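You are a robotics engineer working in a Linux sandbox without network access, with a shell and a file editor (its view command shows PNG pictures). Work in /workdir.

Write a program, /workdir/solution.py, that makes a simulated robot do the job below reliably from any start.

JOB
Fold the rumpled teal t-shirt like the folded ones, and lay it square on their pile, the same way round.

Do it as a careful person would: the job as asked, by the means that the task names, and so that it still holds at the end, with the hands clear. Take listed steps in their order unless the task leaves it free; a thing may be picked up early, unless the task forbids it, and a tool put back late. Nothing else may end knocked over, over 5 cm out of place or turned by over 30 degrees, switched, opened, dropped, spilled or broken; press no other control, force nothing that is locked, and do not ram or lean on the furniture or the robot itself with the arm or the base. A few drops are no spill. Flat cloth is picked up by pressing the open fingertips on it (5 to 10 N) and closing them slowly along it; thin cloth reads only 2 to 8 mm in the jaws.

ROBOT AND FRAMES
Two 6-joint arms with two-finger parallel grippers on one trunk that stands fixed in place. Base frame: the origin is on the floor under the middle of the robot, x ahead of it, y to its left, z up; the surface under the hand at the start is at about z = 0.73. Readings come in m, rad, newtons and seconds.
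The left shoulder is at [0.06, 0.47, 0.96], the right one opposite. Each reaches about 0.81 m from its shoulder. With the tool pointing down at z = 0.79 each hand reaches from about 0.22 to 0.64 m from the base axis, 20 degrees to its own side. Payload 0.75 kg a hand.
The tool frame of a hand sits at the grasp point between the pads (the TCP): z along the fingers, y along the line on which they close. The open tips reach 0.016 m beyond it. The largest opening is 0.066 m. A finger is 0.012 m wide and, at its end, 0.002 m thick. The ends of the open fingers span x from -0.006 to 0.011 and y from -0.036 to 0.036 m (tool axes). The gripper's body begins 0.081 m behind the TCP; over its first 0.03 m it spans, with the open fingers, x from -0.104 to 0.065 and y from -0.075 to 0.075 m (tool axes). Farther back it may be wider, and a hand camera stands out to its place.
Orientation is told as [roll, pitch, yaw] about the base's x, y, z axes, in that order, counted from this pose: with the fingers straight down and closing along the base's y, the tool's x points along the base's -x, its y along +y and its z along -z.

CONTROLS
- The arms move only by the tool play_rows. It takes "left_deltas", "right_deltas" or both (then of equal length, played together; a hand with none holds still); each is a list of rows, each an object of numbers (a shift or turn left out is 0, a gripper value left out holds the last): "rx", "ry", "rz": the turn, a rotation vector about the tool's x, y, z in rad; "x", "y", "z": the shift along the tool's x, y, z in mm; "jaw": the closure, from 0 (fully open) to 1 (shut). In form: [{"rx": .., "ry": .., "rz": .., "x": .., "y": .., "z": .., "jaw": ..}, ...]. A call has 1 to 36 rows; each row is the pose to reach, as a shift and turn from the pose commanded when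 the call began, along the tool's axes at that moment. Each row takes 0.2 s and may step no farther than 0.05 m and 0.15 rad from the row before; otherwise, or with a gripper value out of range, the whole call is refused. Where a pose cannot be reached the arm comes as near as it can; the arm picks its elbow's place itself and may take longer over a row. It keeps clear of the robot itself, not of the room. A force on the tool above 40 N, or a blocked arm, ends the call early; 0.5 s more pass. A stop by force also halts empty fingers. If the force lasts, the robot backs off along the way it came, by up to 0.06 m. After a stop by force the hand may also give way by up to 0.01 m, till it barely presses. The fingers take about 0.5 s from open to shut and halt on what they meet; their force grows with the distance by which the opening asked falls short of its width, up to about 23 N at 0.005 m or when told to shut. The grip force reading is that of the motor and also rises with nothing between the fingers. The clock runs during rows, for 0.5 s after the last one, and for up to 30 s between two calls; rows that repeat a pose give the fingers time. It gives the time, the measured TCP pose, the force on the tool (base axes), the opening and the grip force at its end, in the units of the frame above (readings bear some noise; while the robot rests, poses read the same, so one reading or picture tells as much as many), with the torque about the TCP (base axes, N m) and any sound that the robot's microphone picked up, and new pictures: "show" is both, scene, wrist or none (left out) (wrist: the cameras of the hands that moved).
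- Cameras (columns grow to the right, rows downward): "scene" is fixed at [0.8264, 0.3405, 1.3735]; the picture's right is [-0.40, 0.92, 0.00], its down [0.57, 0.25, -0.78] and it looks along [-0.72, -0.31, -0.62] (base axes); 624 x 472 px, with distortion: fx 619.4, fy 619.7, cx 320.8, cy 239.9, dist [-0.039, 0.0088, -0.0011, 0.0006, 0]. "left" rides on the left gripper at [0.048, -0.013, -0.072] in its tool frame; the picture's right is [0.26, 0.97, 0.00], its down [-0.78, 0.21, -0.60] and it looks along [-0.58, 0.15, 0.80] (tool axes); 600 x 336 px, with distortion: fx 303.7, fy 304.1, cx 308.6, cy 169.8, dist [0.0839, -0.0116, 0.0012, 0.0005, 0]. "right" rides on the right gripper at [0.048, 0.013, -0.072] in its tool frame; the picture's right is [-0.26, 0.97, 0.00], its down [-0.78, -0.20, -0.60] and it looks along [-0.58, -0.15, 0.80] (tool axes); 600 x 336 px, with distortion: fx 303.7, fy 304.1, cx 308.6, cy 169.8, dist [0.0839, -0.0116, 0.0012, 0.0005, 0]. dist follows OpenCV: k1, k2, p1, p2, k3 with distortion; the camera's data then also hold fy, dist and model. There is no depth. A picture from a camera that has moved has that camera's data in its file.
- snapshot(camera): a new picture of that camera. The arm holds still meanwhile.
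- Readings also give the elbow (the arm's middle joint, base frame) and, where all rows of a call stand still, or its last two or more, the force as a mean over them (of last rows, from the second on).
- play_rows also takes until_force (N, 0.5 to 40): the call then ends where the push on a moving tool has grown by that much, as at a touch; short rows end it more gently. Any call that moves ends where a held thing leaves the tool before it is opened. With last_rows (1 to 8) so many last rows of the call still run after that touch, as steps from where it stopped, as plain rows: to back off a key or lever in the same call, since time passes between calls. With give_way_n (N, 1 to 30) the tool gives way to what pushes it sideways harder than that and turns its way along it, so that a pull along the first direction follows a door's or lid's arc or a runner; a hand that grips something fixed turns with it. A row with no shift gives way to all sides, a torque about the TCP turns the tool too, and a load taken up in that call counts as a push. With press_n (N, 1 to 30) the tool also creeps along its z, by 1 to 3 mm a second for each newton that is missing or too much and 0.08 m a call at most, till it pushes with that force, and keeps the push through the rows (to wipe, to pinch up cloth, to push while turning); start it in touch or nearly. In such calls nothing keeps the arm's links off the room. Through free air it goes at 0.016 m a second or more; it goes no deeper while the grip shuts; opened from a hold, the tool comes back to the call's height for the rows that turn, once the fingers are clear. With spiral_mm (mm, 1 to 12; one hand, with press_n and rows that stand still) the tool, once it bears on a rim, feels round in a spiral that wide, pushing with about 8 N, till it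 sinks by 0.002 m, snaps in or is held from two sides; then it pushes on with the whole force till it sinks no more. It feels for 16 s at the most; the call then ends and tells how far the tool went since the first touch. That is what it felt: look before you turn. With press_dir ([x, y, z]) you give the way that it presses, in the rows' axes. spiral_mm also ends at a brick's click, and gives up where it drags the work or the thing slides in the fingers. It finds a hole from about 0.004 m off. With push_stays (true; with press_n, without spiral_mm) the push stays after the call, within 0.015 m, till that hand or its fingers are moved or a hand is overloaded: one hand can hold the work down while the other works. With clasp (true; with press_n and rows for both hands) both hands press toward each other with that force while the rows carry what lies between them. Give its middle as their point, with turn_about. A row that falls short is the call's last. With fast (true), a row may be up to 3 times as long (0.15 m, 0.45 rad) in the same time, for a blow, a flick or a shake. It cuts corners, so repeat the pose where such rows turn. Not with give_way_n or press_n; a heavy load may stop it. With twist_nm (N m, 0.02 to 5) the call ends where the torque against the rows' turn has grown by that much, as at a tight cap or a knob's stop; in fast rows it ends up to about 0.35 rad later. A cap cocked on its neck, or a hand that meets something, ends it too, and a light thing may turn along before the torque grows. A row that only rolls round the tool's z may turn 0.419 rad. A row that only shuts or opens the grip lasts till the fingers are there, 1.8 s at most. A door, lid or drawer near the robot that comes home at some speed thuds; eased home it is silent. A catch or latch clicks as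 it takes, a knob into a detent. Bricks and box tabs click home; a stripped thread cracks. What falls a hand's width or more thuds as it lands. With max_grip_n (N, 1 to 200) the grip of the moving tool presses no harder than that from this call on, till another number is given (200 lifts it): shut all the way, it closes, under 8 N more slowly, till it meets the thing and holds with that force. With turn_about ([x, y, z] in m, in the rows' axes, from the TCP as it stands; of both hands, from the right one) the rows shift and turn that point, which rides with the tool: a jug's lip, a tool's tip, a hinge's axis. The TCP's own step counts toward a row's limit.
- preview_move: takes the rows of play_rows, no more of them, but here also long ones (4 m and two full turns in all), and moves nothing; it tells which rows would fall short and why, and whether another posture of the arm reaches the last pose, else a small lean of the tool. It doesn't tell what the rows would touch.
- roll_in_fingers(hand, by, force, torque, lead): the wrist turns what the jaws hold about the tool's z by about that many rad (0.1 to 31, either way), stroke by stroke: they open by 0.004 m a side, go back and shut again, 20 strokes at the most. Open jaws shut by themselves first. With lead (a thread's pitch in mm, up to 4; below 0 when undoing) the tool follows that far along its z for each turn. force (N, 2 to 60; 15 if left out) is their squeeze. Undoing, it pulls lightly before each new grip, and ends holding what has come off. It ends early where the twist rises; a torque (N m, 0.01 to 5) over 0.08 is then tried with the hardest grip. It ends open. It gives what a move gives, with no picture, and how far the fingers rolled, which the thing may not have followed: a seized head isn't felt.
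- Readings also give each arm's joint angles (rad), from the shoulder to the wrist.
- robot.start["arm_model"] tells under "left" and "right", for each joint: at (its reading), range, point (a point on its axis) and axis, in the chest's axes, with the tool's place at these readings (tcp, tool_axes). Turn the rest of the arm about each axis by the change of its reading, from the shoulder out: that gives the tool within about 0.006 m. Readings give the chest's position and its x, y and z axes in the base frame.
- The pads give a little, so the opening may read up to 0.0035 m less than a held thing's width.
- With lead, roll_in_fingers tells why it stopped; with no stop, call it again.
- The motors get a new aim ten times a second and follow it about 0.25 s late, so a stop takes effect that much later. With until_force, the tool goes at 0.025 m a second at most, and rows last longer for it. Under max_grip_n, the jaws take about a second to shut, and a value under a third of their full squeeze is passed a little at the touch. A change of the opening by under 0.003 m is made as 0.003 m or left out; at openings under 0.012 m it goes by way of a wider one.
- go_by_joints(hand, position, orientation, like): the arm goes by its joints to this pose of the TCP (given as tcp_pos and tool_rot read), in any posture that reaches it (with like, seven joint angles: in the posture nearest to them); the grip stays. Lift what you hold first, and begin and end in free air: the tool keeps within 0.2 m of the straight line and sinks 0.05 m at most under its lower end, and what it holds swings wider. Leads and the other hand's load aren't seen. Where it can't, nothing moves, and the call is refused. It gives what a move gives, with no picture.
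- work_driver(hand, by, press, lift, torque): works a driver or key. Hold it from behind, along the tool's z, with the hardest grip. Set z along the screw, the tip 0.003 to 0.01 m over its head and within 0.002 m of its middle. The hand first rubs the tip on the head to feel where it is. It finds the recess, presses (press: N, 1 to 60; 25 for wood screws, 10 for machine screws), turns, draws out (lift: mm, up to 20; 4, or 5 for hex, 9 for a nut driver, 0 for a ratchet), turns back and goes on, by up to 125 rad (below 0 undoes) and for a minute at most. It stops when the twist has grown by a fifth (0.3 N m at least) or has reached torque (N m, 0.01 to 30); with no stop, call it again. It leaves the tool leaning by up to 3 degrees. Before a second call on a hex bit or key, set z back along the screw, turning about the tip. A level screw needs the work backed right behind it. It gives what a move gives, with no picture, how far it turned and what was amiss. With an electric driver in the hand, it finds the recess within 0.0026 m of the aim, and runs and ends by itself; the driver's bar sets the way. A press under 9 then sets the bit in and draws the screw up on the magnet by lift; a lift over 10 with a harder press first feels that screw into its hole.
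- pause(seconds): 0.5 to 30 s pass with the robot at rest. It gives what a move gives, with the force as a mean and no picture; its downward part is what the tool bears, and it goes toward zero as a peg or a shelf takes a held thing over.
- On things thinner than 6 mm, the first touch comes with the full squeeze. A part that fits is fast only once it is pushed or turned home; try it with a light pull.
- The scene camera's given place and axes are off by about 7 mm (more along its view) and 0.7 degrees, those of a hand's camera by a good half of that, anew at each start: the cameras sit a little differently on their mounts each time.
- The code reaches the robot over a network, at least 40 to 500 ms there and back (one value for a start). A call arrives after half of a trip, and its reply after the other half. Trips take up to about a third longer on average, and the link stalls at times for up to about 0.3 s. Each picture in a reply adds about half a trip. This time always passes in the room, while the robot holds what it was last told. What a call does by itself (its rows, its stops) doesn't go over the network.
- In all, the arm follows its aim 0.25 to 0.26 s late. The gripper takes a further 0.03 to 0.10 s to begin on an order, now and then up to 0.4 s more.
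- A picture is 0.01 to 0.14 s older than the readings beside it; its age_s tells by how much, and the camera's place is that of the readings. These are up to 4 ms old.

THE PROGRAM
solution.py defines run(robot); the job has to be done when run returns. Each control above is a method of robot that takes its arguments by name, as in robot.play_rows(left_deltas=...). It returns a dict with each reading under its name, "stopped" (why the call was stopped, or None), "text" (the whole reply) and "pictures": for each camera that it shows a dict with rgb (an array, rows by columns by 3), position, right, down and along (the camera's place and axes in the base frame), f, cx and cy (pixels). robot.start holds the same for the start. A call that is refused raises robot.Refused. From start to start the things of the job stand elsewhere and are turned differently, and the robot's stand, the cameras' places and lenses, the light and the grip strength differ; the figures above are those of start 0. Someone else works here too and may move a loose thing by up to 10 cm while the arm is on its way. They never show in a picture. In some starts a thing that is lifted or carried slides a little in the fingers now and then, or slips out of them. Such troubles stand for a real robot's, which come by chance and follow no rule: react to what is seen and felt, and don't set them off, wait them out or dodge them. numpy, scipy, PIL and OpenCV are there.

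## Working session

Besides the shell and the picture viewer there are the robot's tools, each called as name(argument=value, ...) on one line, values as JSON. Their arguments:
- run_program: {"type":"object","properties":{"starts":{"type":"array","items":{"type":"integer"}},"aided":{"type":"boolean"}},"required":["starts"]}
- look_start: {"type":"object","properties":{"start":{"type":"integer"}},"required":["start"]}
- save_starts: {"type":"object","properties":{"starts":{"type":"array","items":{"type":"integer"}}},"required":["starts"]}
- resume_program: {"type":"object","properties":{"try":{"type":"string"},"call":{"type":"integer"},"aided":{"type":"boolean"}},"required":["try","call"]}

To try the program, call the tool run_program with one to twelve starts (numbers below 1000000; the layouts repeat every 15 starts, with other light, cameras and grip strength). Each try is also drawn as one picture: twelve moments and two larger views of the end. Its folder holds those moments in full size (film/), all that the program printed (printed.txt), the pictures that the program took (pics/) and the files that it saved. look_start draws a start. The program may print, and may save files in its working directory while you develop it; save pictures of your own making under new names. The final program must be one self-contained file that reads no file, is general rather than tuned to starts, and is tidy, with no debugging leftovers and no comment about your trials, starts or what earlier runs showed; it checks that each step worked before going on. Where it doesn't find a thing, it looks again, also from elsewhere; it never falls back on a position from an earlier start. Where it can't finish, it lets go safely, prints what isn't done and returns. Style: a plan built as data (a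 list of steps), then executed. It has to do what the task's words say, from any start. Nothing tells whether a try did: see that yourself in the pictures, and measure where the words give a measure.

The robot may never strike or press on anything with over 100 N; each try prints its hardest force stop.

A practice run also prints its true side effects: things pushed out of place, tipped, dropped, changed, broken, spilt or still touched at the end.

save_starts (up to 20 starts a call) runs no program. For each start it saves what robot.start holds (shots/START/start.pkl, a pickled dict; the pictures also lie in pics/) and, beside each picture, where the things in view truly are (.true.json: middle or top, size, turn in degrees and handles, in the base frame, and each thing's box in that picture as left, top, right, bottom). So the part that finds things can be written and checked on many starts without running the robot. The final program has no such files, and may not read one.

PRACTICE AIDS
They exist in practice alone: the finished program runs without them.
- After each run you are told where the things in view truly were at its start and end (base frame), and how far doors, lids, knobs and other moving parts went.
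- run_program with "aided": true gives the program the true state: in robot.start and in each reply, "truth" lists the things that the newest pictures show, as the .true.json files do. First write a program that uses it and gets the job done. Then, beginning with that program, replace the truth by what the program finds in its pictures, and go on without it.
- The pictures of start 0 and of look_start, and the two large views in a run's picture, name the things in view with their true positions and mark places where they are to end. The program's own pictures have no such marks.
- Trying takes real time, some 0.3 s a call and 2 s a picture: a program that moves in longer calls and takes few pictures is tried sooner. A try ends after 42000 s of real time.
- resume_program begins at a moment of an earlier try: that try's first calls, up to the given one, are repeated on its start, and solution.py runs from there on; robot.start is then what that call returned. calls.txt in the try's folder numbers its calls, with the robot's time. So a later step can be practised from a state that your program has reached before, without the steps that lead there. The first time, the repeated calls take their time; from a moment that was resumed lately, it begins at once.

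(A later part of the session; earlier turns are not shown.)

```bash
cd /workdir; wc -l src/*.py; cat src/p5_job.py | head -420
```

```text
  280 src/p1_arm.py
  260 src/p2_view.py
  298 src/p3_find.py
  347 src/p4_plan.py
  635 src/p5_job.py
 1820 total


# ---------------------------------------------------------------- the job

def mirrored(*points):
    return np.r_[points, np.conj(points)]


STRING = Drape(0.0, [(0.5, 0.53), (0.36, 0.39), (0.04, 0.06), (0.0, 0.025)], mirrored(0.02j, 0.25 + 0.07j, 0.48 + 0.03j))
SHAKE = Drape(0.44, [(0.34, 0.33), (0.29, 0.22), (0.0, 0.025)], mirrored(0.22j, 0.27 + 0.17j))
FLATTEN = Drape(0.29, [(0.16, 0.48), (0.36, 0.47), (0.36, 0.47), (0.33, 0.35), (0.04, 0.05), (0.0, 0.02)],
                mirrored(-0.025 + 0.16j, 0.33 + 0.19j, 0.44 + 0.1j))
# The rows for each leg of FLATTEN: it swings the shirt out beyond the hands' reach before it is drawn flat.
FLING = (2, 2, 1, 9, 2)
HALVE = Drape(None, [(0.24, 0.255), (0.03, 0.05), (0.0, 0.025)], mirrored(-0.025 + 0.11j, 0.135j, 0.1 + 0.145j, 0.2 + 0.11j))
HALF_OUTLINE = mirrored(-0.02, -0.02 + 0.08j, -0.02 + 0.16j, 0.06 + 0.195j, 0.12 + 0.22j, 0.15 + 0.18j, 0.18 + 0.14j, 0.215 + 0.06j, 0.21)
STACK = Drape(None, [(0.28, 0.295), (0.14, 0.15), (0.04, 0.05), (0.0, 0.022)], None, 0.25)
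TUCK = Drape(None, [(0.108, 0.155), (0.108, 0.155), (0.04, 0.05), (0.0, 0.022)], None, 0.06)

# How cloth is pinched: the opening, how far below the surface the fingertips are sent, and the least
# that the jaws read when they hold enough layers.
Grip = namedtuple("Grip", "opening depth thickness")
TIP_GRIP, HEM_GRIP = Grip(0.04, -0.001, 0.001), Grip(0.035, 0.004, 0.001)
SIDE_GRIP, STACK_GRIP, TUCK_GRIP = Grip(0.042, 0.006, 0.0024), Grip(0.054, 0.008, 0.0042), Grip(0.046, 0.007, 0.0024)
FOLD_GRIP = Grip(0.054, -0.005, 0.0048)
SQUARING_GAIN = 1.4

# Counted outward from the pile's side: the line at which the first side is taken, with the shirt in the middle, and
# where it is let go; the same for the second side, which is taken where it lies. The first fold rolls inward then.
STACK_TAKE, STACK_LEAVE, TUCK_TAKE, TUCK_LEAVE = -0.016, 0.005, -0.04, -0.017
# How far from its ends the halved shirt is taken, the span that results, and how much shorter the side folds make it.
END_INSET, FOLD_SPAN, SHRINKAGE = 0.022, 0.162, 0.01
# The folds draw the shirt's collar in, so it is set down this far toward the pile's collar.
STACK_AHEAD = 0.014
# The rounded edges of a shirt on the pile make it look this much smaller all round.
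ROUNDING = 0.006
HEM_INSET, FOLD_STRETCH, LONGEST_SPAN, MOST_EFFORT = 0.001, 0.009, 0.5, 60
# A hand that presses down slides away from its shoulder by this share of the way that it is held back.
SPLAY = 0.6
TAUT_FORCE, SLIDE_EFFORT, MOST_SLIDES = 14, 10, 12
# How far the pile may be turned while the shirt is folded onto it.
SLANTS = np.radians(np.arange(-60, 76, 15))


def shifted(poses, shift):
    return {arm: Pose(pose.position + shift, pose.axes) for arm, pose in poses.items()}


def parted(poses, shift):
    """The left hand shifted this way and the right hand the other."""
    return {arm: Pose(pose.position + at(arm.side * shift, 0.0), pose.axes) for arm, pose in poses.items()}


def crush(clearance):
    """Grows from 0 as cloth lies closer to the board than this."""
    return excess((0.024 - clearance) / 0.007) + excess((0.052 - clearance) / 0.035)


def ring(middle, radius):
    return middle + radius * np.exp(0.25j * np.pi * np.arange(8))


class Job:
    """What the robot knows of the table, and the steps and tests that PLAN is made of."""

    def __init__(self, robot):
        self.body = Body(robot)
        self.arms = self.body.arms
        self.samples = {}
        self.table = self.pile = self.home = self.board = self.board_home = None
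        self.cloth = self.hem = self.front = self.half = self.package = None
        self.shunned = []
        self.on_pile = self.tucked = self.pile_moved = False
        self.loose = 0
        self.widest = SHAKE.span

    # -------------------------------------------------------- looking

    def travel(self, poses, opening, show=None):
        """Bring hands to these poses through free air; a hand that is not needed, or might meet the other, rests first."""
        gaps = [gap({arm: by_joints(arm, arm.goal, pose, share) for arm, pose in poses.items()}) for share in np.linspace(0, 1, 9)]
        close = min(gaps) < min(0.2, gaps[0], gaps[-1])
        rests = {arm: posture(arm, *OVERVIEWS[-1]) for arm in self.arms if close or arm not in poses}
        rests = {arm: rest for arm, rest in rests.items() if rows_needed(arm.goal, rest) > 0.5}
        stopped = (rests and self.body.move(Way(rests), between=by_joints)
                   or self.body.move(Way(poses, opening), Way(poses), between=by_joints, show=show))
        if stopped:
            raise Setback(stopped)

    def view_from(self, poses):
        self.travel(poses, JAW_SPAN, "wrist")
        views = self.body.views()
        self.samples.update((view.arm, view) for view in views)
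        return views

    def views_from(self, postures):
        return [view for numbers in postures for view in self.view_from({arm: posture(arm, *numbers) for arm in self.arms})]

    def close_views(self, points, z, count, earlier=()):
        arm, views = min(self.arms, key=lambda arm: abs(flat(arm.shoulder) - points.mean())), list(earlier)
        for _ in range(count):
            views += self.view_from({arm: vantage(self.samples[arm], points, z, views)})
        return views

    def survey(self):
        """Calibrate the arms and find the table and the pile; a second round looks from other places."""
        views = []
        for offset in (0, (-0.02, 0.03, -0.01, 0.15, 0.05, -0.05)):
            views += self.views_from(np.add(SURVEY, offset))
            for arm in self.arms:
                mask_fingers(arm, views)
            table = find_table(views) if len(calibrate(self.arms, views)) >= 10 else None
            near = None if table is None else spot_pile(views, table)
            if near is not None:
                for arm in self.arms:
                    arm.walls = far_edges(table)
                self.measure_pile(near)
                self.table = table
                return
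        raise Setback("the table or the pile cannot be made out")

    def measure_pile(self, near):
        """Find the pile and its board close to a point: by its orange shirt, or by the teal one once that covers it."""
        views = []
        for radius in (0.14, 0.19, 0.24):
            views = self.close_views(ring(near, radius), TABLE_Z + 0.06, 2 if views else 3, views)
            pile = self.pile_under_shirt(views) if self.on_pile else find_pile(views, near, self.pile and self.pile.collar)
            if pile:
                board = find_board(views, pile)
                guess = carried(self.board, self.pile, pile) if self.board else pile._replace(width=BOARD_WIDTH, length=BOARD_LENGTH)
                self.pile, self.board = pile, board or guess
                if board:
                    break
        if not pile:
            raise Setback("the pile cannot be made out")
        if not (self.pile_moved or self.on_pile):
            self.home, self.board_home = self.pile, self.board

    def pile_under_shirt(self, views):
        cloth = Cloth(views, self.cloth.z)
        package = cloth.folded(self.pile.collar) if cloth.whole else None
        if package is None:
            return None
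        pile = carried(self.pile, self.package, package)
        self.cloth, self.package = cloth, package
        return pile

    def look(self):
        """Find the shirt and work out how it lies."""
        if self.table is None:
            self.survey()
        self.hem = self.front = self.half = self.package = None
        if self.on_pile:
            self.cloth = Cloth(self.close_views(ring(self.pile.middle, 0.16), self.pile.top, 3), self.pile.top + 0.018)
            self.on_pile = self.cloth.area > 0 and (self.cloth.inside(ring(self.pile.middle, 0.06)) > 0).any()
        if self.on_pile:
            self.package = self.cloth.folded(self.pile.collar)
        else:
            views = self.views_from(OVERVIEWS)
            self.cloth = Cloth(views)
            if not self.cloth.whole:
                views += self.views_from([numbers for numbers in SURVEY if numbers not in OVERVIEWS])
                self.cloth = Cloth(views)
            if self.cloth.area < 0.008:
                raise Setback("the shirt cannot be found")
            if self.cloth.area < 0.055:
                self.cloth = Cloth(views, TABLE_Z + 0.02)
            elif self.cloth.area < 0.095:
                self.half = Cloth(views, TABLE_Z + 0.01).front(SHIRT_LENGTH / 2 + 0.01)
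            if self.is_pile_home():
                self.hem, self.front = self.cloth.hem(), self.cloth.front(SHIRT_LENGTH)

    def room(self):
        """How far each cell of ROOM_GRID lies inside the table's edge and clear of the pile and its way home."""
        return np.min([self.table] + [beyond(board, ROOM_GRID.points) - 0.025 for board in self.lane(self.home) + [self.board]]
                      + [-0.03 - wall.beyond(ROOM_GRID.points) for wall in self.body.left.walls], 0)

    # -------------------------------------------------------- tests

    @property
    def width(self):
        return self.pile.width + 2 * ROUNDING

    @property
    def length(self):
        return self.pile.length + 2 * ROUNDING

    @property
    def fold_line(self):
        """How far from its middle the shirt's first side is folded."""
        return self.width / 2 + STACK_TAKE

    def is_pile_home(self):
        return all(abs(now.middle - home.middle) < 0.033 and abs(np.angle(now.collar / home.collar)) < 0.3
                   for now, home in ((self.pile, self.home), (self.board, self.board_home)))

    def is_at_hand(self):
        return not self.on_pile and self.is_pile_home() and self.pinch_effort(*self.cloth.tips(0.024), LOOSE) < 20

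    def shows_hem(self):
        return self.hem is not None

    def lies_face_up(self):
        return self.front is not None

    def is_halved(self):
        half = self.half
        return (half is not None and abs(half.length - SHRINKAGE - self.length) < 0.02 and half.bow < 0.012
                and ((half.cloth.outline - half.neck) / half.way).real.max() < 0.018)

    def print_miss(self):
        """How far the print lies from its place on the pile: toward the collar + i * toward the pile's left."""
        return (self.cloth.emblem - self.pile.middle) / self.pile.collar - (self.length / 2 - NECK_TO_PRINT)

    def corner_misses(self):
        """The same for the folded shirt's corners, those of the collar's end first."""
        return (corners_of(self.package) - corners_of(self.pile._replace(width=self.width, length=self.length))) / self.pile.collar

    def is_on_top(self):
        """Whether the shirt lies on the pile, within reach of both hands, with the print about in its place."""
        return self.on_pile and self.loose and self.cloth.emblem is not None and abs(self.print_miss()) < 0.08

    def is_ready_to_stack(self):
        return self.is_on_top() or (self.is_halved() and self.next_draw() is None)

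    def is_half_stacked(self):
        """Whether the shirt lies on the pile with one side folded under and the print still over toward that side."""
        if not self.is_on_top():
            return False
        miss, collar = self.print_miss(), self.pile.collar
        folded = self.cloth.reach(self.cloth.emblem + collar * np.linspace(-0.04, 0.08, 13), -1j * self.loose * collar)
        return (abs(miss.real) < 0.05 and -self.loose * miss.imag > (0.02 if self.tucked else -0.01)
                and np.abs(folded - self.fold_line).max() < 0.045)

    def is_stacked(self):
        package = self.package
        if package is None or not self.tucked:
            return False
        misses = self.corner_misses()
        return (abs(package.width - self.width) < 0.028 and abs(package.length - self.length) < 0.03
                and beyond(package, self.cloth.outline).max() < 0.02
                and max(np.abs(misses.real).max(), np.abs(misses.imag).max()) < 0.032 + 0.01 * (not self.loose))

    def is_done(self):
        return self.is_stacked() and self.is_pile_home()

    # -------------------------------------------------------- handling cloth

    def pinch(self, poses, grip):
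        """Press the open fingertips on the cloth and close them along it; a hand that gets too little goes deeper."""
        body = self.body
        poses = {arm: Pose(pose.position + 0.008 * abs(pose.axes[2, 0]) * UP, pose.axes) for arm, pose in poses.items()}
        self.travel(shifted(poses, 0.14 * UP), grip.opening)
        if body.move(Way(shifted(poses, 0.035 * UP), rows=4), show="wrist") or not all([arm.settle() for arm in poses]):
            raise Setback("the hands cannot get at the shirt")
        if not self.on_pile and self.cloth.has_moved(body.views()):
            raise Setback("the shirt has been moved")
        lacking = poses
        for depth in grip.depth + np.array([0.0, 0.004, 0.008]):
            down = {arm: Pose(pose.position + at(SPLAY * (depth + 0.003) * unit(flat(arm.shoulder - pose.position)), -depth), pose.axes)
                    for arm, pose in lacking.items()}
            if body.move(Way(shifted(lacking, 0.008 * UP), grip.opening), Way(down, rows=2), Way(down), Way(down, 0.0)):
                body.move(Way({arm: arm.goal for arm in lacking}, 0.0))
            lacking = {arm: pose for arm, pose in lacking.items() if not grip.thickness <= arm.width < 0.6 * grip.opening}
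            if not lacking:
                return
        if not all(0.001 <= arm.width < 0.6 * grip.opening for arm in lacking):
            raise Setback("a pinch came up empty")

    def let_go(self, arms, away=0j):
        """Open the hands where they are, then take them up."""
        poses = {arm: arm.goal for arm in arms}
        if self.body.move(Way(poses, 0.03), Way(shifted(poses, at(away, 0.025)), rows=2), Way(shifted(poses, at(away, 0.14)))):
            self.body.move(Way({arm: Pose(arm.goal.position + 0.1 * UP, arm.goal.axes) for arm in arms}, 0.03))

    def withdraw(self):
        """Open and raise whichever hand is down at the table."""
        low = [arm for arm in self.arms if arm.pose().position[2] < TABLE_Z + 0.13]
        if low:
            self.let_go(low)

    def pull_taut(self, poses, line, most):
        """Part the hands until the cloth between them pulls; returns how far each went."""
        self.body.move(Way(parted(poses, 0.015 * line), rows=2))
        self.body.move(Way(parted(poses, most * line)), until_force=TAUT_FORCE)
        return np.mean([arm.side * (flat(arm.goal.position - pose.position) / line).real for arm, pose in poses.items()]) * line

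    def put_back(self, poses):
        """Go back along a lift that was cut short, and let go where it began."""
        reached = np.argmin([sum(rows_needed(arm.goal, pose) for arm, pose in stop.items()) for stop in poses])
        self.body.move(*map(Way, poses[1:reached][::-1]), Way(shifted(poses[0], 0.02 * UP)))
        self.let_go(poses[0])

    def perform(self, move, grip, spread=0.0, fling=None):
        """Pinch, lift, lay down and let go. While it hangs, the cloth may be spread by up to so much."""
        if move.effort > MOST_EFFORT:
            raise OutOfReach("the hands cannot do that from here")
        self.pinch(move.poses[0], grip)
        poses, last = move.poses, move.holds[-1]
        stopped = self.body.move(*map(Way, poses[1:move.hang + 1]))
        if stopped:
            self.put_back(poses[:move.hang + 1])
            raise Setback(stopped)
        if spread > 0.03:
            gained = self.pull_taut(poses[move.hang], last.line, spread / 2)
            poses = [parted(stop, gained) for stop in poses]
        if fling:
            stopped = self.body.move(*(Way(stop, rows=rows) for stop, rows in zip(poses[move.hang + 1:], fling)), fast=True)
        else:
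            stopped = self.body.move(*map(Way, poses[move.hang + 1:]))
        if stopped:
            self.body.move(Way(poses[-1]))
        slipped = any(arm.width < 0.0008 for arm in poses[0])
        self.let_go(poses[0], 0.015 * unit(last.middle - move.holds[-2].middle))
        if slipped:
            raise Setback("the shirt slipped out")

    def pinch_effort(self, first, second, leans=ROUGH):
        return np.min([effort(self.arms, [hold], leans) for hold in pinches(first, second)], 0)

    def takes(self, first, second, leans=FINE):
        """The ways of pinching two points that are not much harder than the easiest."""
        holds = pinches(first, second)
        efforts = [effort(self.arms, [hold], leans) for hold in holds]
        return [hold for hold, own in zip(holds, efforts) if own < min(efforts) + 4]

    # -------------------------------------------------------- steps with the shirt

    def fetch(self):
        """Drag the shirt by one end to where both hands can take it."""
        if not (self.on_pile or self.is_pile_home()):
            return self.return_pile()
        places = ROOM_GRID.points[::6, ::6][self.room()[::6, ::6] > 0.05]
        tips, floor = ([self.pile.middle] * 2, self.pile.top) if self.on_pile else (self.cloth.tips(0.024), TABLE_Z)
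        moves = []
        for tip, other in (tips, tips[::-1]):
            apart = np.abs(other - places)
            costs = (self.pinch_effort(places, places + unit(other - places) * np.clip(apart, 0.3, SHAKE.span))
                     + excess((0.38 - apart) / 0.03) + 5 * np.abs(places - tip))
            for arm in self.arms:
                best = np.argmin(costs + excess((np.abs(places - flat(arm.shoulder)) - 0.64) / 0.02))
                holds = [Hold(tip + share * (places[best] - tip), z, unit(places[best] - tip))
                         for share, z in ((0, floor), (0.1, floor + 0.08), (0.5, floor + 0.12), (1, TABLE_Z + 0.025))]
                move = plan_move([arm], holds[:2], holds[2:], LOOSE)
                moves.append(move._replace(drawback=costs[best]))
        self.perform(cheapest(moves), TIP_GRIP)

    def string_out(self):
        """Hang the shirt by one end and lay it out in a line, then by the end that hung lowest."""
        def afterwards(place):
            return self.pinch_effort(place(0.02), place(0.46))

        held = self.cloth.middle
        for again in (False, True):
            if again:
                self.look()
            tip = max(self.cloth.tips(0.018), key=lambda tip: abs(tip - held))
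            arm = min(self.arms, key=lambda arm: abs(tip - flat(arm.shoulder)))
            move = cheapest(plan_drape([arm], self.room(), Hold(tip, TABLE_Z, 1j), STRING, trail, afterwards, LOOSE) for trail in (1, -1))
            self.perform(move, TIP_GRIP)
            held = move.holds[-1].middle
        self.widest = LONGEST_SPAN

    def shake_out(self):
        """Lift the shirt by its two furthest tips, pull it taut and lay it down again."""
        def afterwards(place):
            return self.pinch_effort(place(0.25 + 0.145j), place(0.25 - 0.145j))

        tips = self.cloth.tips(0.024)
        drape = SHAKE._replace(span=max(abs(tips[0] - tips[1]), 0.28))
        move = cheapest(plan_drape(self.arms, self.room(), pinch, drape, 1, afterwards, LOOSE) for pinch in self.takes(*tips, LOOSE))
        self.perform(move, TIP_GRIP, self.widest - drape.span)

    def lay_flat(self):
        """Lift the shirt by the corners of its hem and lay it down with the print on top."""
        def afterwards(place):
            return self.pinch_effort(place(0.2 + 0.145j), place(0.2 - 0.145j))

        way, emblem = unit(self.hem[-1] - self.hem[0]), self.cloth.emblem
        first, last = self.hem[0] + way * (0.014 + 1j * HEM_INSET), self.hem[-1] + way * (-0.014 + 1j * HEM_INSET)
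        face_up = emblem is not None and ((emblem - first) / way).imag > 0.18 and self.cloth.reach(emblem, 1j * way) > 0.08
        move = cheapest(plan_drape(self.arms, self.room(), pinch, FLATTEN, np.sign((pinch.line / way).real) * (-1 if face_up else 1),
                                   afterwards) for pinch in self.takes(first, last))
        self.perform(move, HEM_GRIP, fling=FLING)

    def halve(self):
        """Lift the shirt across its middle and lay it down on its lower half, clear of the pile's way."""
        def afterwards(place):
            return self.onward(place, *self.stations).min(-1)

        front = self.front
        sides = (front.place(front.length - self.length + 1j * side * (front.half_width(side) - 0.014)) for side in (1, -1))
        self.perform(cheapest(plan_drape(self.arms, self.room(), pinch, HALVE._replace(span=pinch.span + FOLD_STRETCH),
                                         np.sign((1j * front.way / pinch.line).real), afterwards)
                              for pinch in self.takes(*sides)), SIDE_GRIP)

    def stack_holds(self, pile, side, hand, span, ahead=0.0):
        """The holds with which a halved shirt, taken by the fold line of one side, is laid on a pile.

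        `hand` is 1 if the left hand has the collar's end, else -1. The shirt is laid so far to that side
        that the other fold line comes to lie where it can be pinched.
        """
        middle = pile.middle + pile.collar * (ahead + 1j * side * (self.width / 2 + STACK_LEAVE))
        return drape_holds(STACK._replace(span=span + FOLD_STRETCH), middle, hand * pile.collar, side * hand, pile.top)

    def tuck_holds(self, pile, side, hand, span, ahead=0.0):
        """The holds with which the side that hangs over a pile's edge is folded under."""
        middle = pile.middle + pile.collar * (ahead + 1j * side * (self.width / 2 + TUCK_LEAVE))
        return drape_holds(TUCK._replace(span=span + FOLD_STRETCH), middle, hand * pile.collar, side * hand, pile.top)

    def key_holds(self, pile):
        """The first and last holds of both folds onto a pile, for each first side and hand that may be used."""
        return {(side, hand): self.tuck_holds(pile, -side, hand, FOLD_SPAN)[::-3] + self.stack_holds(pile, side, hand, FOLD_SPAN)[::3]
                for side in (1, -1) for hand in (1, -1)}

    def stack_efforts(self, pile):
        return {key: effort(self.arms, holds, ALOFT, pile) for key, holds in self.key_holds(pile).items()}

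    def onward(self, place, goals, costs):
        """How hard it is to draw the pile to each goal and fold a halved shirt onto it there.
```

```bash
cd /workdir; sed -n 420,640p src/p5_job.py
```

```text
        """How hard it is to draw the pile to each goal and fold a halved shirt onto it there.

        `place` gives the points of one or more such shirts on the table, `costs` are the goals' stack_efforts.
        """
        way, efforts = place(1) - place(0), []
        for (side, hand), cost in costs.items():
            pinch = Hold(place(0.1 + 1j * side * self.fold_line), TABLE_Z, hand * way, FOLD_SPAN)
            efforts.append(np.add.outer(effort(self.arms, [pinch], WRY), cost)
                           + 0.5 * swing_between(np.asarray(pinch.line)[..., None], hand * goals.collar) ** 2)
        outline = np.array([place(point) for point in HALF_OUTLINE])[..., None]
        clearance = reduce(np.minimum, (beyond(board, point) for board in self.lane(goals) for point in outline))
        return np.min(efforts, 0) + crush(clearance) + 12 * slide_length(self.pile, goals, self.rim_side)

    def stack(self):
        """Lift the halved shirt by one side's fold line and draw it onto the pile, so that this side folds under.

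        A shirt that lies badly on the pile is lifted by the same fold again; the other side then falls open.
        """
        pile, half, moves = self.pile, self.half, []
        for side in [-self.loose] if self.on_pile else (1, -1):
            if self.on_pile:
                ends = self.cloth.fold_ends(pile.collar, side, END_INSET)
                middle, way, floor = self.cloth.emblem + pile.collar * (NECK_TO_PRINT - self.length / 2), pile.collar, pile.top
            else:
                ends = half.cloth.ends(half.way, side * self.fold_line, END_INSET)
                middle, way, floor = half.place(half.length / 2), half.way, TABLE_Z
            for hand, pinch in zip((-1, 1), pinches(*ends, floor)):
                holds = self.stack_holds(pile, side, hand, pinch.span, ((pinch.middle - middle) / way).real + STACK_AHEAD)
                move = plan_move(self.arms, lifting(pinch, holds[0], STACK.clear), holds, pile=pile)
                afterwards = effort(self.arms, self.tuck_holds(pile, -side, hand, pinch.span)[::-1], ALOFT, pile)
                moves.append(move._replace(drawback=afterwards + crossing(pinch)))
        move = cheapest(moves)
        try:
            self.perform(move, FOLD_GRIP if self.on_pile else STACK_GRIP)
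        finally:
            self.on_pile, self.tucked = True, False
            self.loose = -np.sign(((move.holds[-1].middle - pile.middle) / pile.collar).imag)

    def tuck(self):
        """Lift the side that hangs over the pile's edge by its fold line and lay it down folded under.

        The fingertips keep off the pile's rounded edges, by which they would push its top shirt about.
        """
        pile, side, moves = self.pile, self.loose, []
        emblem = (self.cloth.emblem - pile.middle) / pile.collar
        offset = min(self.width / 2 + 0.003, self.width / 2 + TUCK_TAKE - side * emblem.imag)
        ends = (self.cloth.ends(pile.collar, side * offset, END_INSET) - pile.middle) / pile.collar
        ends = np.clip(ends.real, 0.026 - self.length / 2, self.length / 2 - 0.036) + 1j * ends.imag
        ahead = ends.real.mean() + np.clip(self.length / 2 - NECK_TO_PRINT + 0.004 - emblem.real, -0.015, 0.015)
        for hand, pinch in zip((-1, 1), pinches(*pile.middle + pile.collar * ends, pile.top)):
            holds = self.tuck_holds(pile, side, hand, pinch.span, ahead)
            moves.append(plan_move(self.arms, lifting(pinch, holds[0], TUCK.clear), holds, pile=pile))
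        self.tucked = False
        self.perform(cheapest(moves), TUCK_GRIP)
        self.tucked = True

    def square_up(self):
        """Draw each end of the folded shirt over the pile's, by the corner that lies further in."""
        package, pile = self.package, self.pile
        misses = self.corner_misses().reshape(2, 2).mean(1)
        ends = package.middle + package.collar * (np.array([package.length / 2 - 0.04, 0.03 - package.length / 2])
                                                  - 1j * np.sign(misses.imag) * (package.width / 2 - 0.04))
        goals = ends - SQUARING_GAIN * pile.collar * misses
        self.perform(cheapest(plan_move(self.arms, [pinch, pinch._replace(z=pile.top + 0.03)], [goal, goal._replace(z=pile.top + 0.022)], pile=pile)
                              for pinch, goal in zip(pinches(*ends, pile.top), pinches(*goals, pile.top + 0.03))), TUCK_GRIP)

    # -------------------------------------------------------- steps with the pile

    @cached_property
    def rim_side(self):
        """The side of the pile that faces the middle of the table."""
        return np.sign(((ROOM_GRID.points[self.table > 0].mean() - self.home.middle) / self.home.collar).imag)

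    @cached_property
    def rim_reach(self):
        return RimReach(self.arms)

    @cached_property
    def stations(self):
        """Places at which both hands can fold a shirt onto the pile, and their stack_efforts: for each way
        that the pile may be turned, those nearest to its home."""
        home, cells = self.home, ROOM_GRID.points[::5, ::5][self.table[::5, ::5] > self.home.length / 2 + 0.01]
        goals = home._replace(middle=cells + np.zeros((len(SLANTS), 1)), collar=home.collar * np.exp(1j * SLANTS)[:, None] + 0 * cells)
        far = np.min([stretch(self.arms, holds) for holds in self.key_holds(goals).values()], 0)
        rows = np.arange(len(SLANTS))[:, None]
        goals = some(goals, (np.argsort(excess(far - 4) + np.abs(cells - home.middle))[:, :60] + rows * len(cells)).ravel())
        costs = self.stack_efforts(goals._replace(middle=goals.middle + 0.01 * unit(home.middle - goals.middle)))
        merits = np.min(list(costs.values()), 0) + 150 * np.abs(goals.middle - home.middle)
        best = (np.argsort(merits.reshape(-1, 60))[:, :20] + rows * 60).ravel()
        return some(goals, best), {key: cost[best] for key, cost in costs.items()}

    def lane(self, goal):
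        """The places that the board passes as it takes the pile to a goal."""
        board, goal = self.board, carried(self.board, self.pile, goal)
        return [goal._replace(middle=goal.middle + share * (board.middle - goal.middle),
                              collar=goal.collar * (board.collar / goal.collar) ** share) for share in (0, 0.2, 0.4, 0.7)]

    def next_slide(self, goal, gain=0.0, cloth=()):
        """The slide that takes the board on toward a goal, keeping it on the table and off these points of cloth,
        and the hand's move for it; None if the board is close enough."""
        def hindrance(boards, points):
            clearance = reduce(np.minimum, (beyond(boards, point) for point in cloth), np.inf)
            nearest = boards.middle.real - (np.abs(boards.collar.real) * BOARD_LENGTH + np.abs(boards.collar.imag) * BOARD_WIDTH) / 2
            return (excess((brink - ROOM_GRID.sample(self.table, boards.middle)) / 0.01) + crush(clearance)
                    + excess((STAND_FRONT + 0.055 - nearest) / 0.01)
                    + excess((0.02 - ROOM_GRID.sample(self.table, points)) / 0.02).sum(0)
                    + sum(4 * np.exp(-np.abs((points[0] - first) / 0.03) ** 2 - np.abs((points[1] - last) / 0.1) ** 2)
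                          for first, last in self.shunned))

        brink, options = min(0.11, ROOM_GRID.sample(self.table, self.board_home.middle)), []
        for slide in islice(iter(partial(first_slide, self.rim_reach, self.board, goal, gain, self.rim_side, hindrance), None), 5):
            options.append((slide, cheapest(poking(arm, slide) for arm in self.arms)))
            if options[-1][1].effort < SLIDE_EFFORT:
                break
            self.shunned.append(slide.points)
        return min(options, key=lambda option: option[1].effort, default=None)

    def next_draw(self):
        """The slide toward the best station for the halved shirt; None if the pile lies about as well already."""
        goals, costs = self.stations
        efforts = self.onward(self.half.place, goals, costs)
        gain = self.onward(self.half.place, self.pile, self.stack_efforts(self.pile)).min() - efforts.min()
        goal = carried(self.board, self.pile, some(goals, efforts.argmin()))
        return self.next_slide(goal, gain / 2, self.cloth.outline[::8]) if gain > 2 else None

    def next_return(self):
        """The slide toward home; if the shirts have shifted on the board, each makes up for half of that."""
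        home, under = self.board_home, carried(self.board, self.pile, self.home)
        return self.next_slide(home._replace(middle=(home.middle + under.middle) / 2, collar=unit(home.collar + under.collar)))

    def slide(self, slide, move):
        """Press a fingertip down and take the board along; a slide that hardly moves it is shunned from then on."""
        body, start, touch, (above, first, last, away) = self.body, self.board, slide.touch, move.poses
        arm, aside = next(iter(first)), at(-0.015 * slide.inwards[0], 0.0)
        self.travel(above, 0.0)
        if (body.move(Way(shifted(first, aside + 0.012 * UP), rows=10), Way(shifted(first, 0.5 * aside + 0.008 * UP)))
                or not arm.settle() or body.move(Way(shifted(first, 0.005 * UP)), Way(first))):
            self.shunned.append(slide.points)
            raise Setback("the hand cannot get at the board")
        self.pile_moved = True
        body.move(Way(first, rows=8), Way(last, rows=int(abs(slide.points[1] - slide.points[0]) / touch.step) + 1),
                  press_n=touch.force, press_dir=(-arm.command.axes[2]).tolist())
        rest = {arm: arm.pose()}
        away = shifted(rest, away[arm].position - last[arm].position)
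        body.move(Way(shifted(away, -0.09 * UP)), Way(shifted(away, 0.03 * UP)), Way(away, rows=2))
        arm.stay()
        self.measure_pile(slide.board.middle)
        if slide_length(start, self.board, self.rim_side) < 0.25 * slide_length(start, slide.board, self.rim_side):
            self.shunned.append(slide.points)

    def move_pile(self, next_slide):
        self.measure_pile(self.pile.middle)
        for slide in islice(iter(next_slide, None), MOST_SLIDES):
            self.slide(*slide)

    def draw_pile(self):
        self.move_pile(self.next_draw)

    def return_pile(self):
        self.loose = 0
        self.move_pile(self.next_return)


# ---------------------------------------------------------------- the plan

# A step is skipped when its result, or that of a later one, shows. It is given up for an earlier one after so many tries.
Step = namedtuple("Step", "name act done tries")

PLAN = [
    Step("bring the shirt within reach of both hands", Job.fetch, Job.is_at_hand, np.inf),
    Step("string it out if shaking did not help", Job.string_out, Job.is_at_hand, 3),
    Step("shake it out until its hem shows", Job.shake_out, Job.shows_hem, 1),
    Step("lay it flat and face up", Job.lay_flat, Job.lies_face_up, 3),
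    Step("fold it in half", Job.halve, Job.is_halved, 2),
    Step("draw the pile within reach of both hands", Job.draw_pile, Job.is_ready_to_stack, 4),
    Step("lay it on the pile with one side folded under", Job.stack, Job.is_half_stacked, 3),
    Step("fold the other side under", Job.tuck, Job.is_stacked, 3),
    Step("slide the pile back to its place", Job.return_pile, Job.is_done, np.inf),
]
MOST_STEPS = 36


def execute(job, plan):
    """Look, then take the step after the furthest one whose result shows; returns the steps that are left."""
    left, tries = plan, np.zeros(len(plan))
    for _ in range(MOST_STEPS):
        number = 0
        try:
            job.look()
            ready = [0] + [k + 1 for k, step in enumerate(plan) if step.done(job)]
            left = plan[ready[-1]:]
            if not left:
                break
            number = max((k for k in ready if tries[k] < plan[k].tries), default=0)
            print(plan[number].name)
            plan[number].act(job)
            tries[number] += 1
            tries[number + 1:] = 0
        except (Setback, job.body.robot.Refused) as setback:
            print(f"  setback: {setback}")
            tries[number] += np.inf if isinstance(setback, OutOfReach) else 0.5
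            job.withdraw()
    return left


def run(robot):
    job = Job(robot)
    left = execute(job, PLAN)
    try:
        if left and job.pile_moved and not job.is_pile_home():
            job.return_pile()
        job.travel({arm: posture(arm, *OVERVIEWS[-1]) for arm in job.arms}, JAW_SPAN)
    except (Setback, robot.Refused) as setback:
        print(f"  setback: {setback}")
        job.withdraw()
    print("Not done: " + "; ".join(step.name for step in left) if left else "Done: the shirt lies folded on the pile.")
```

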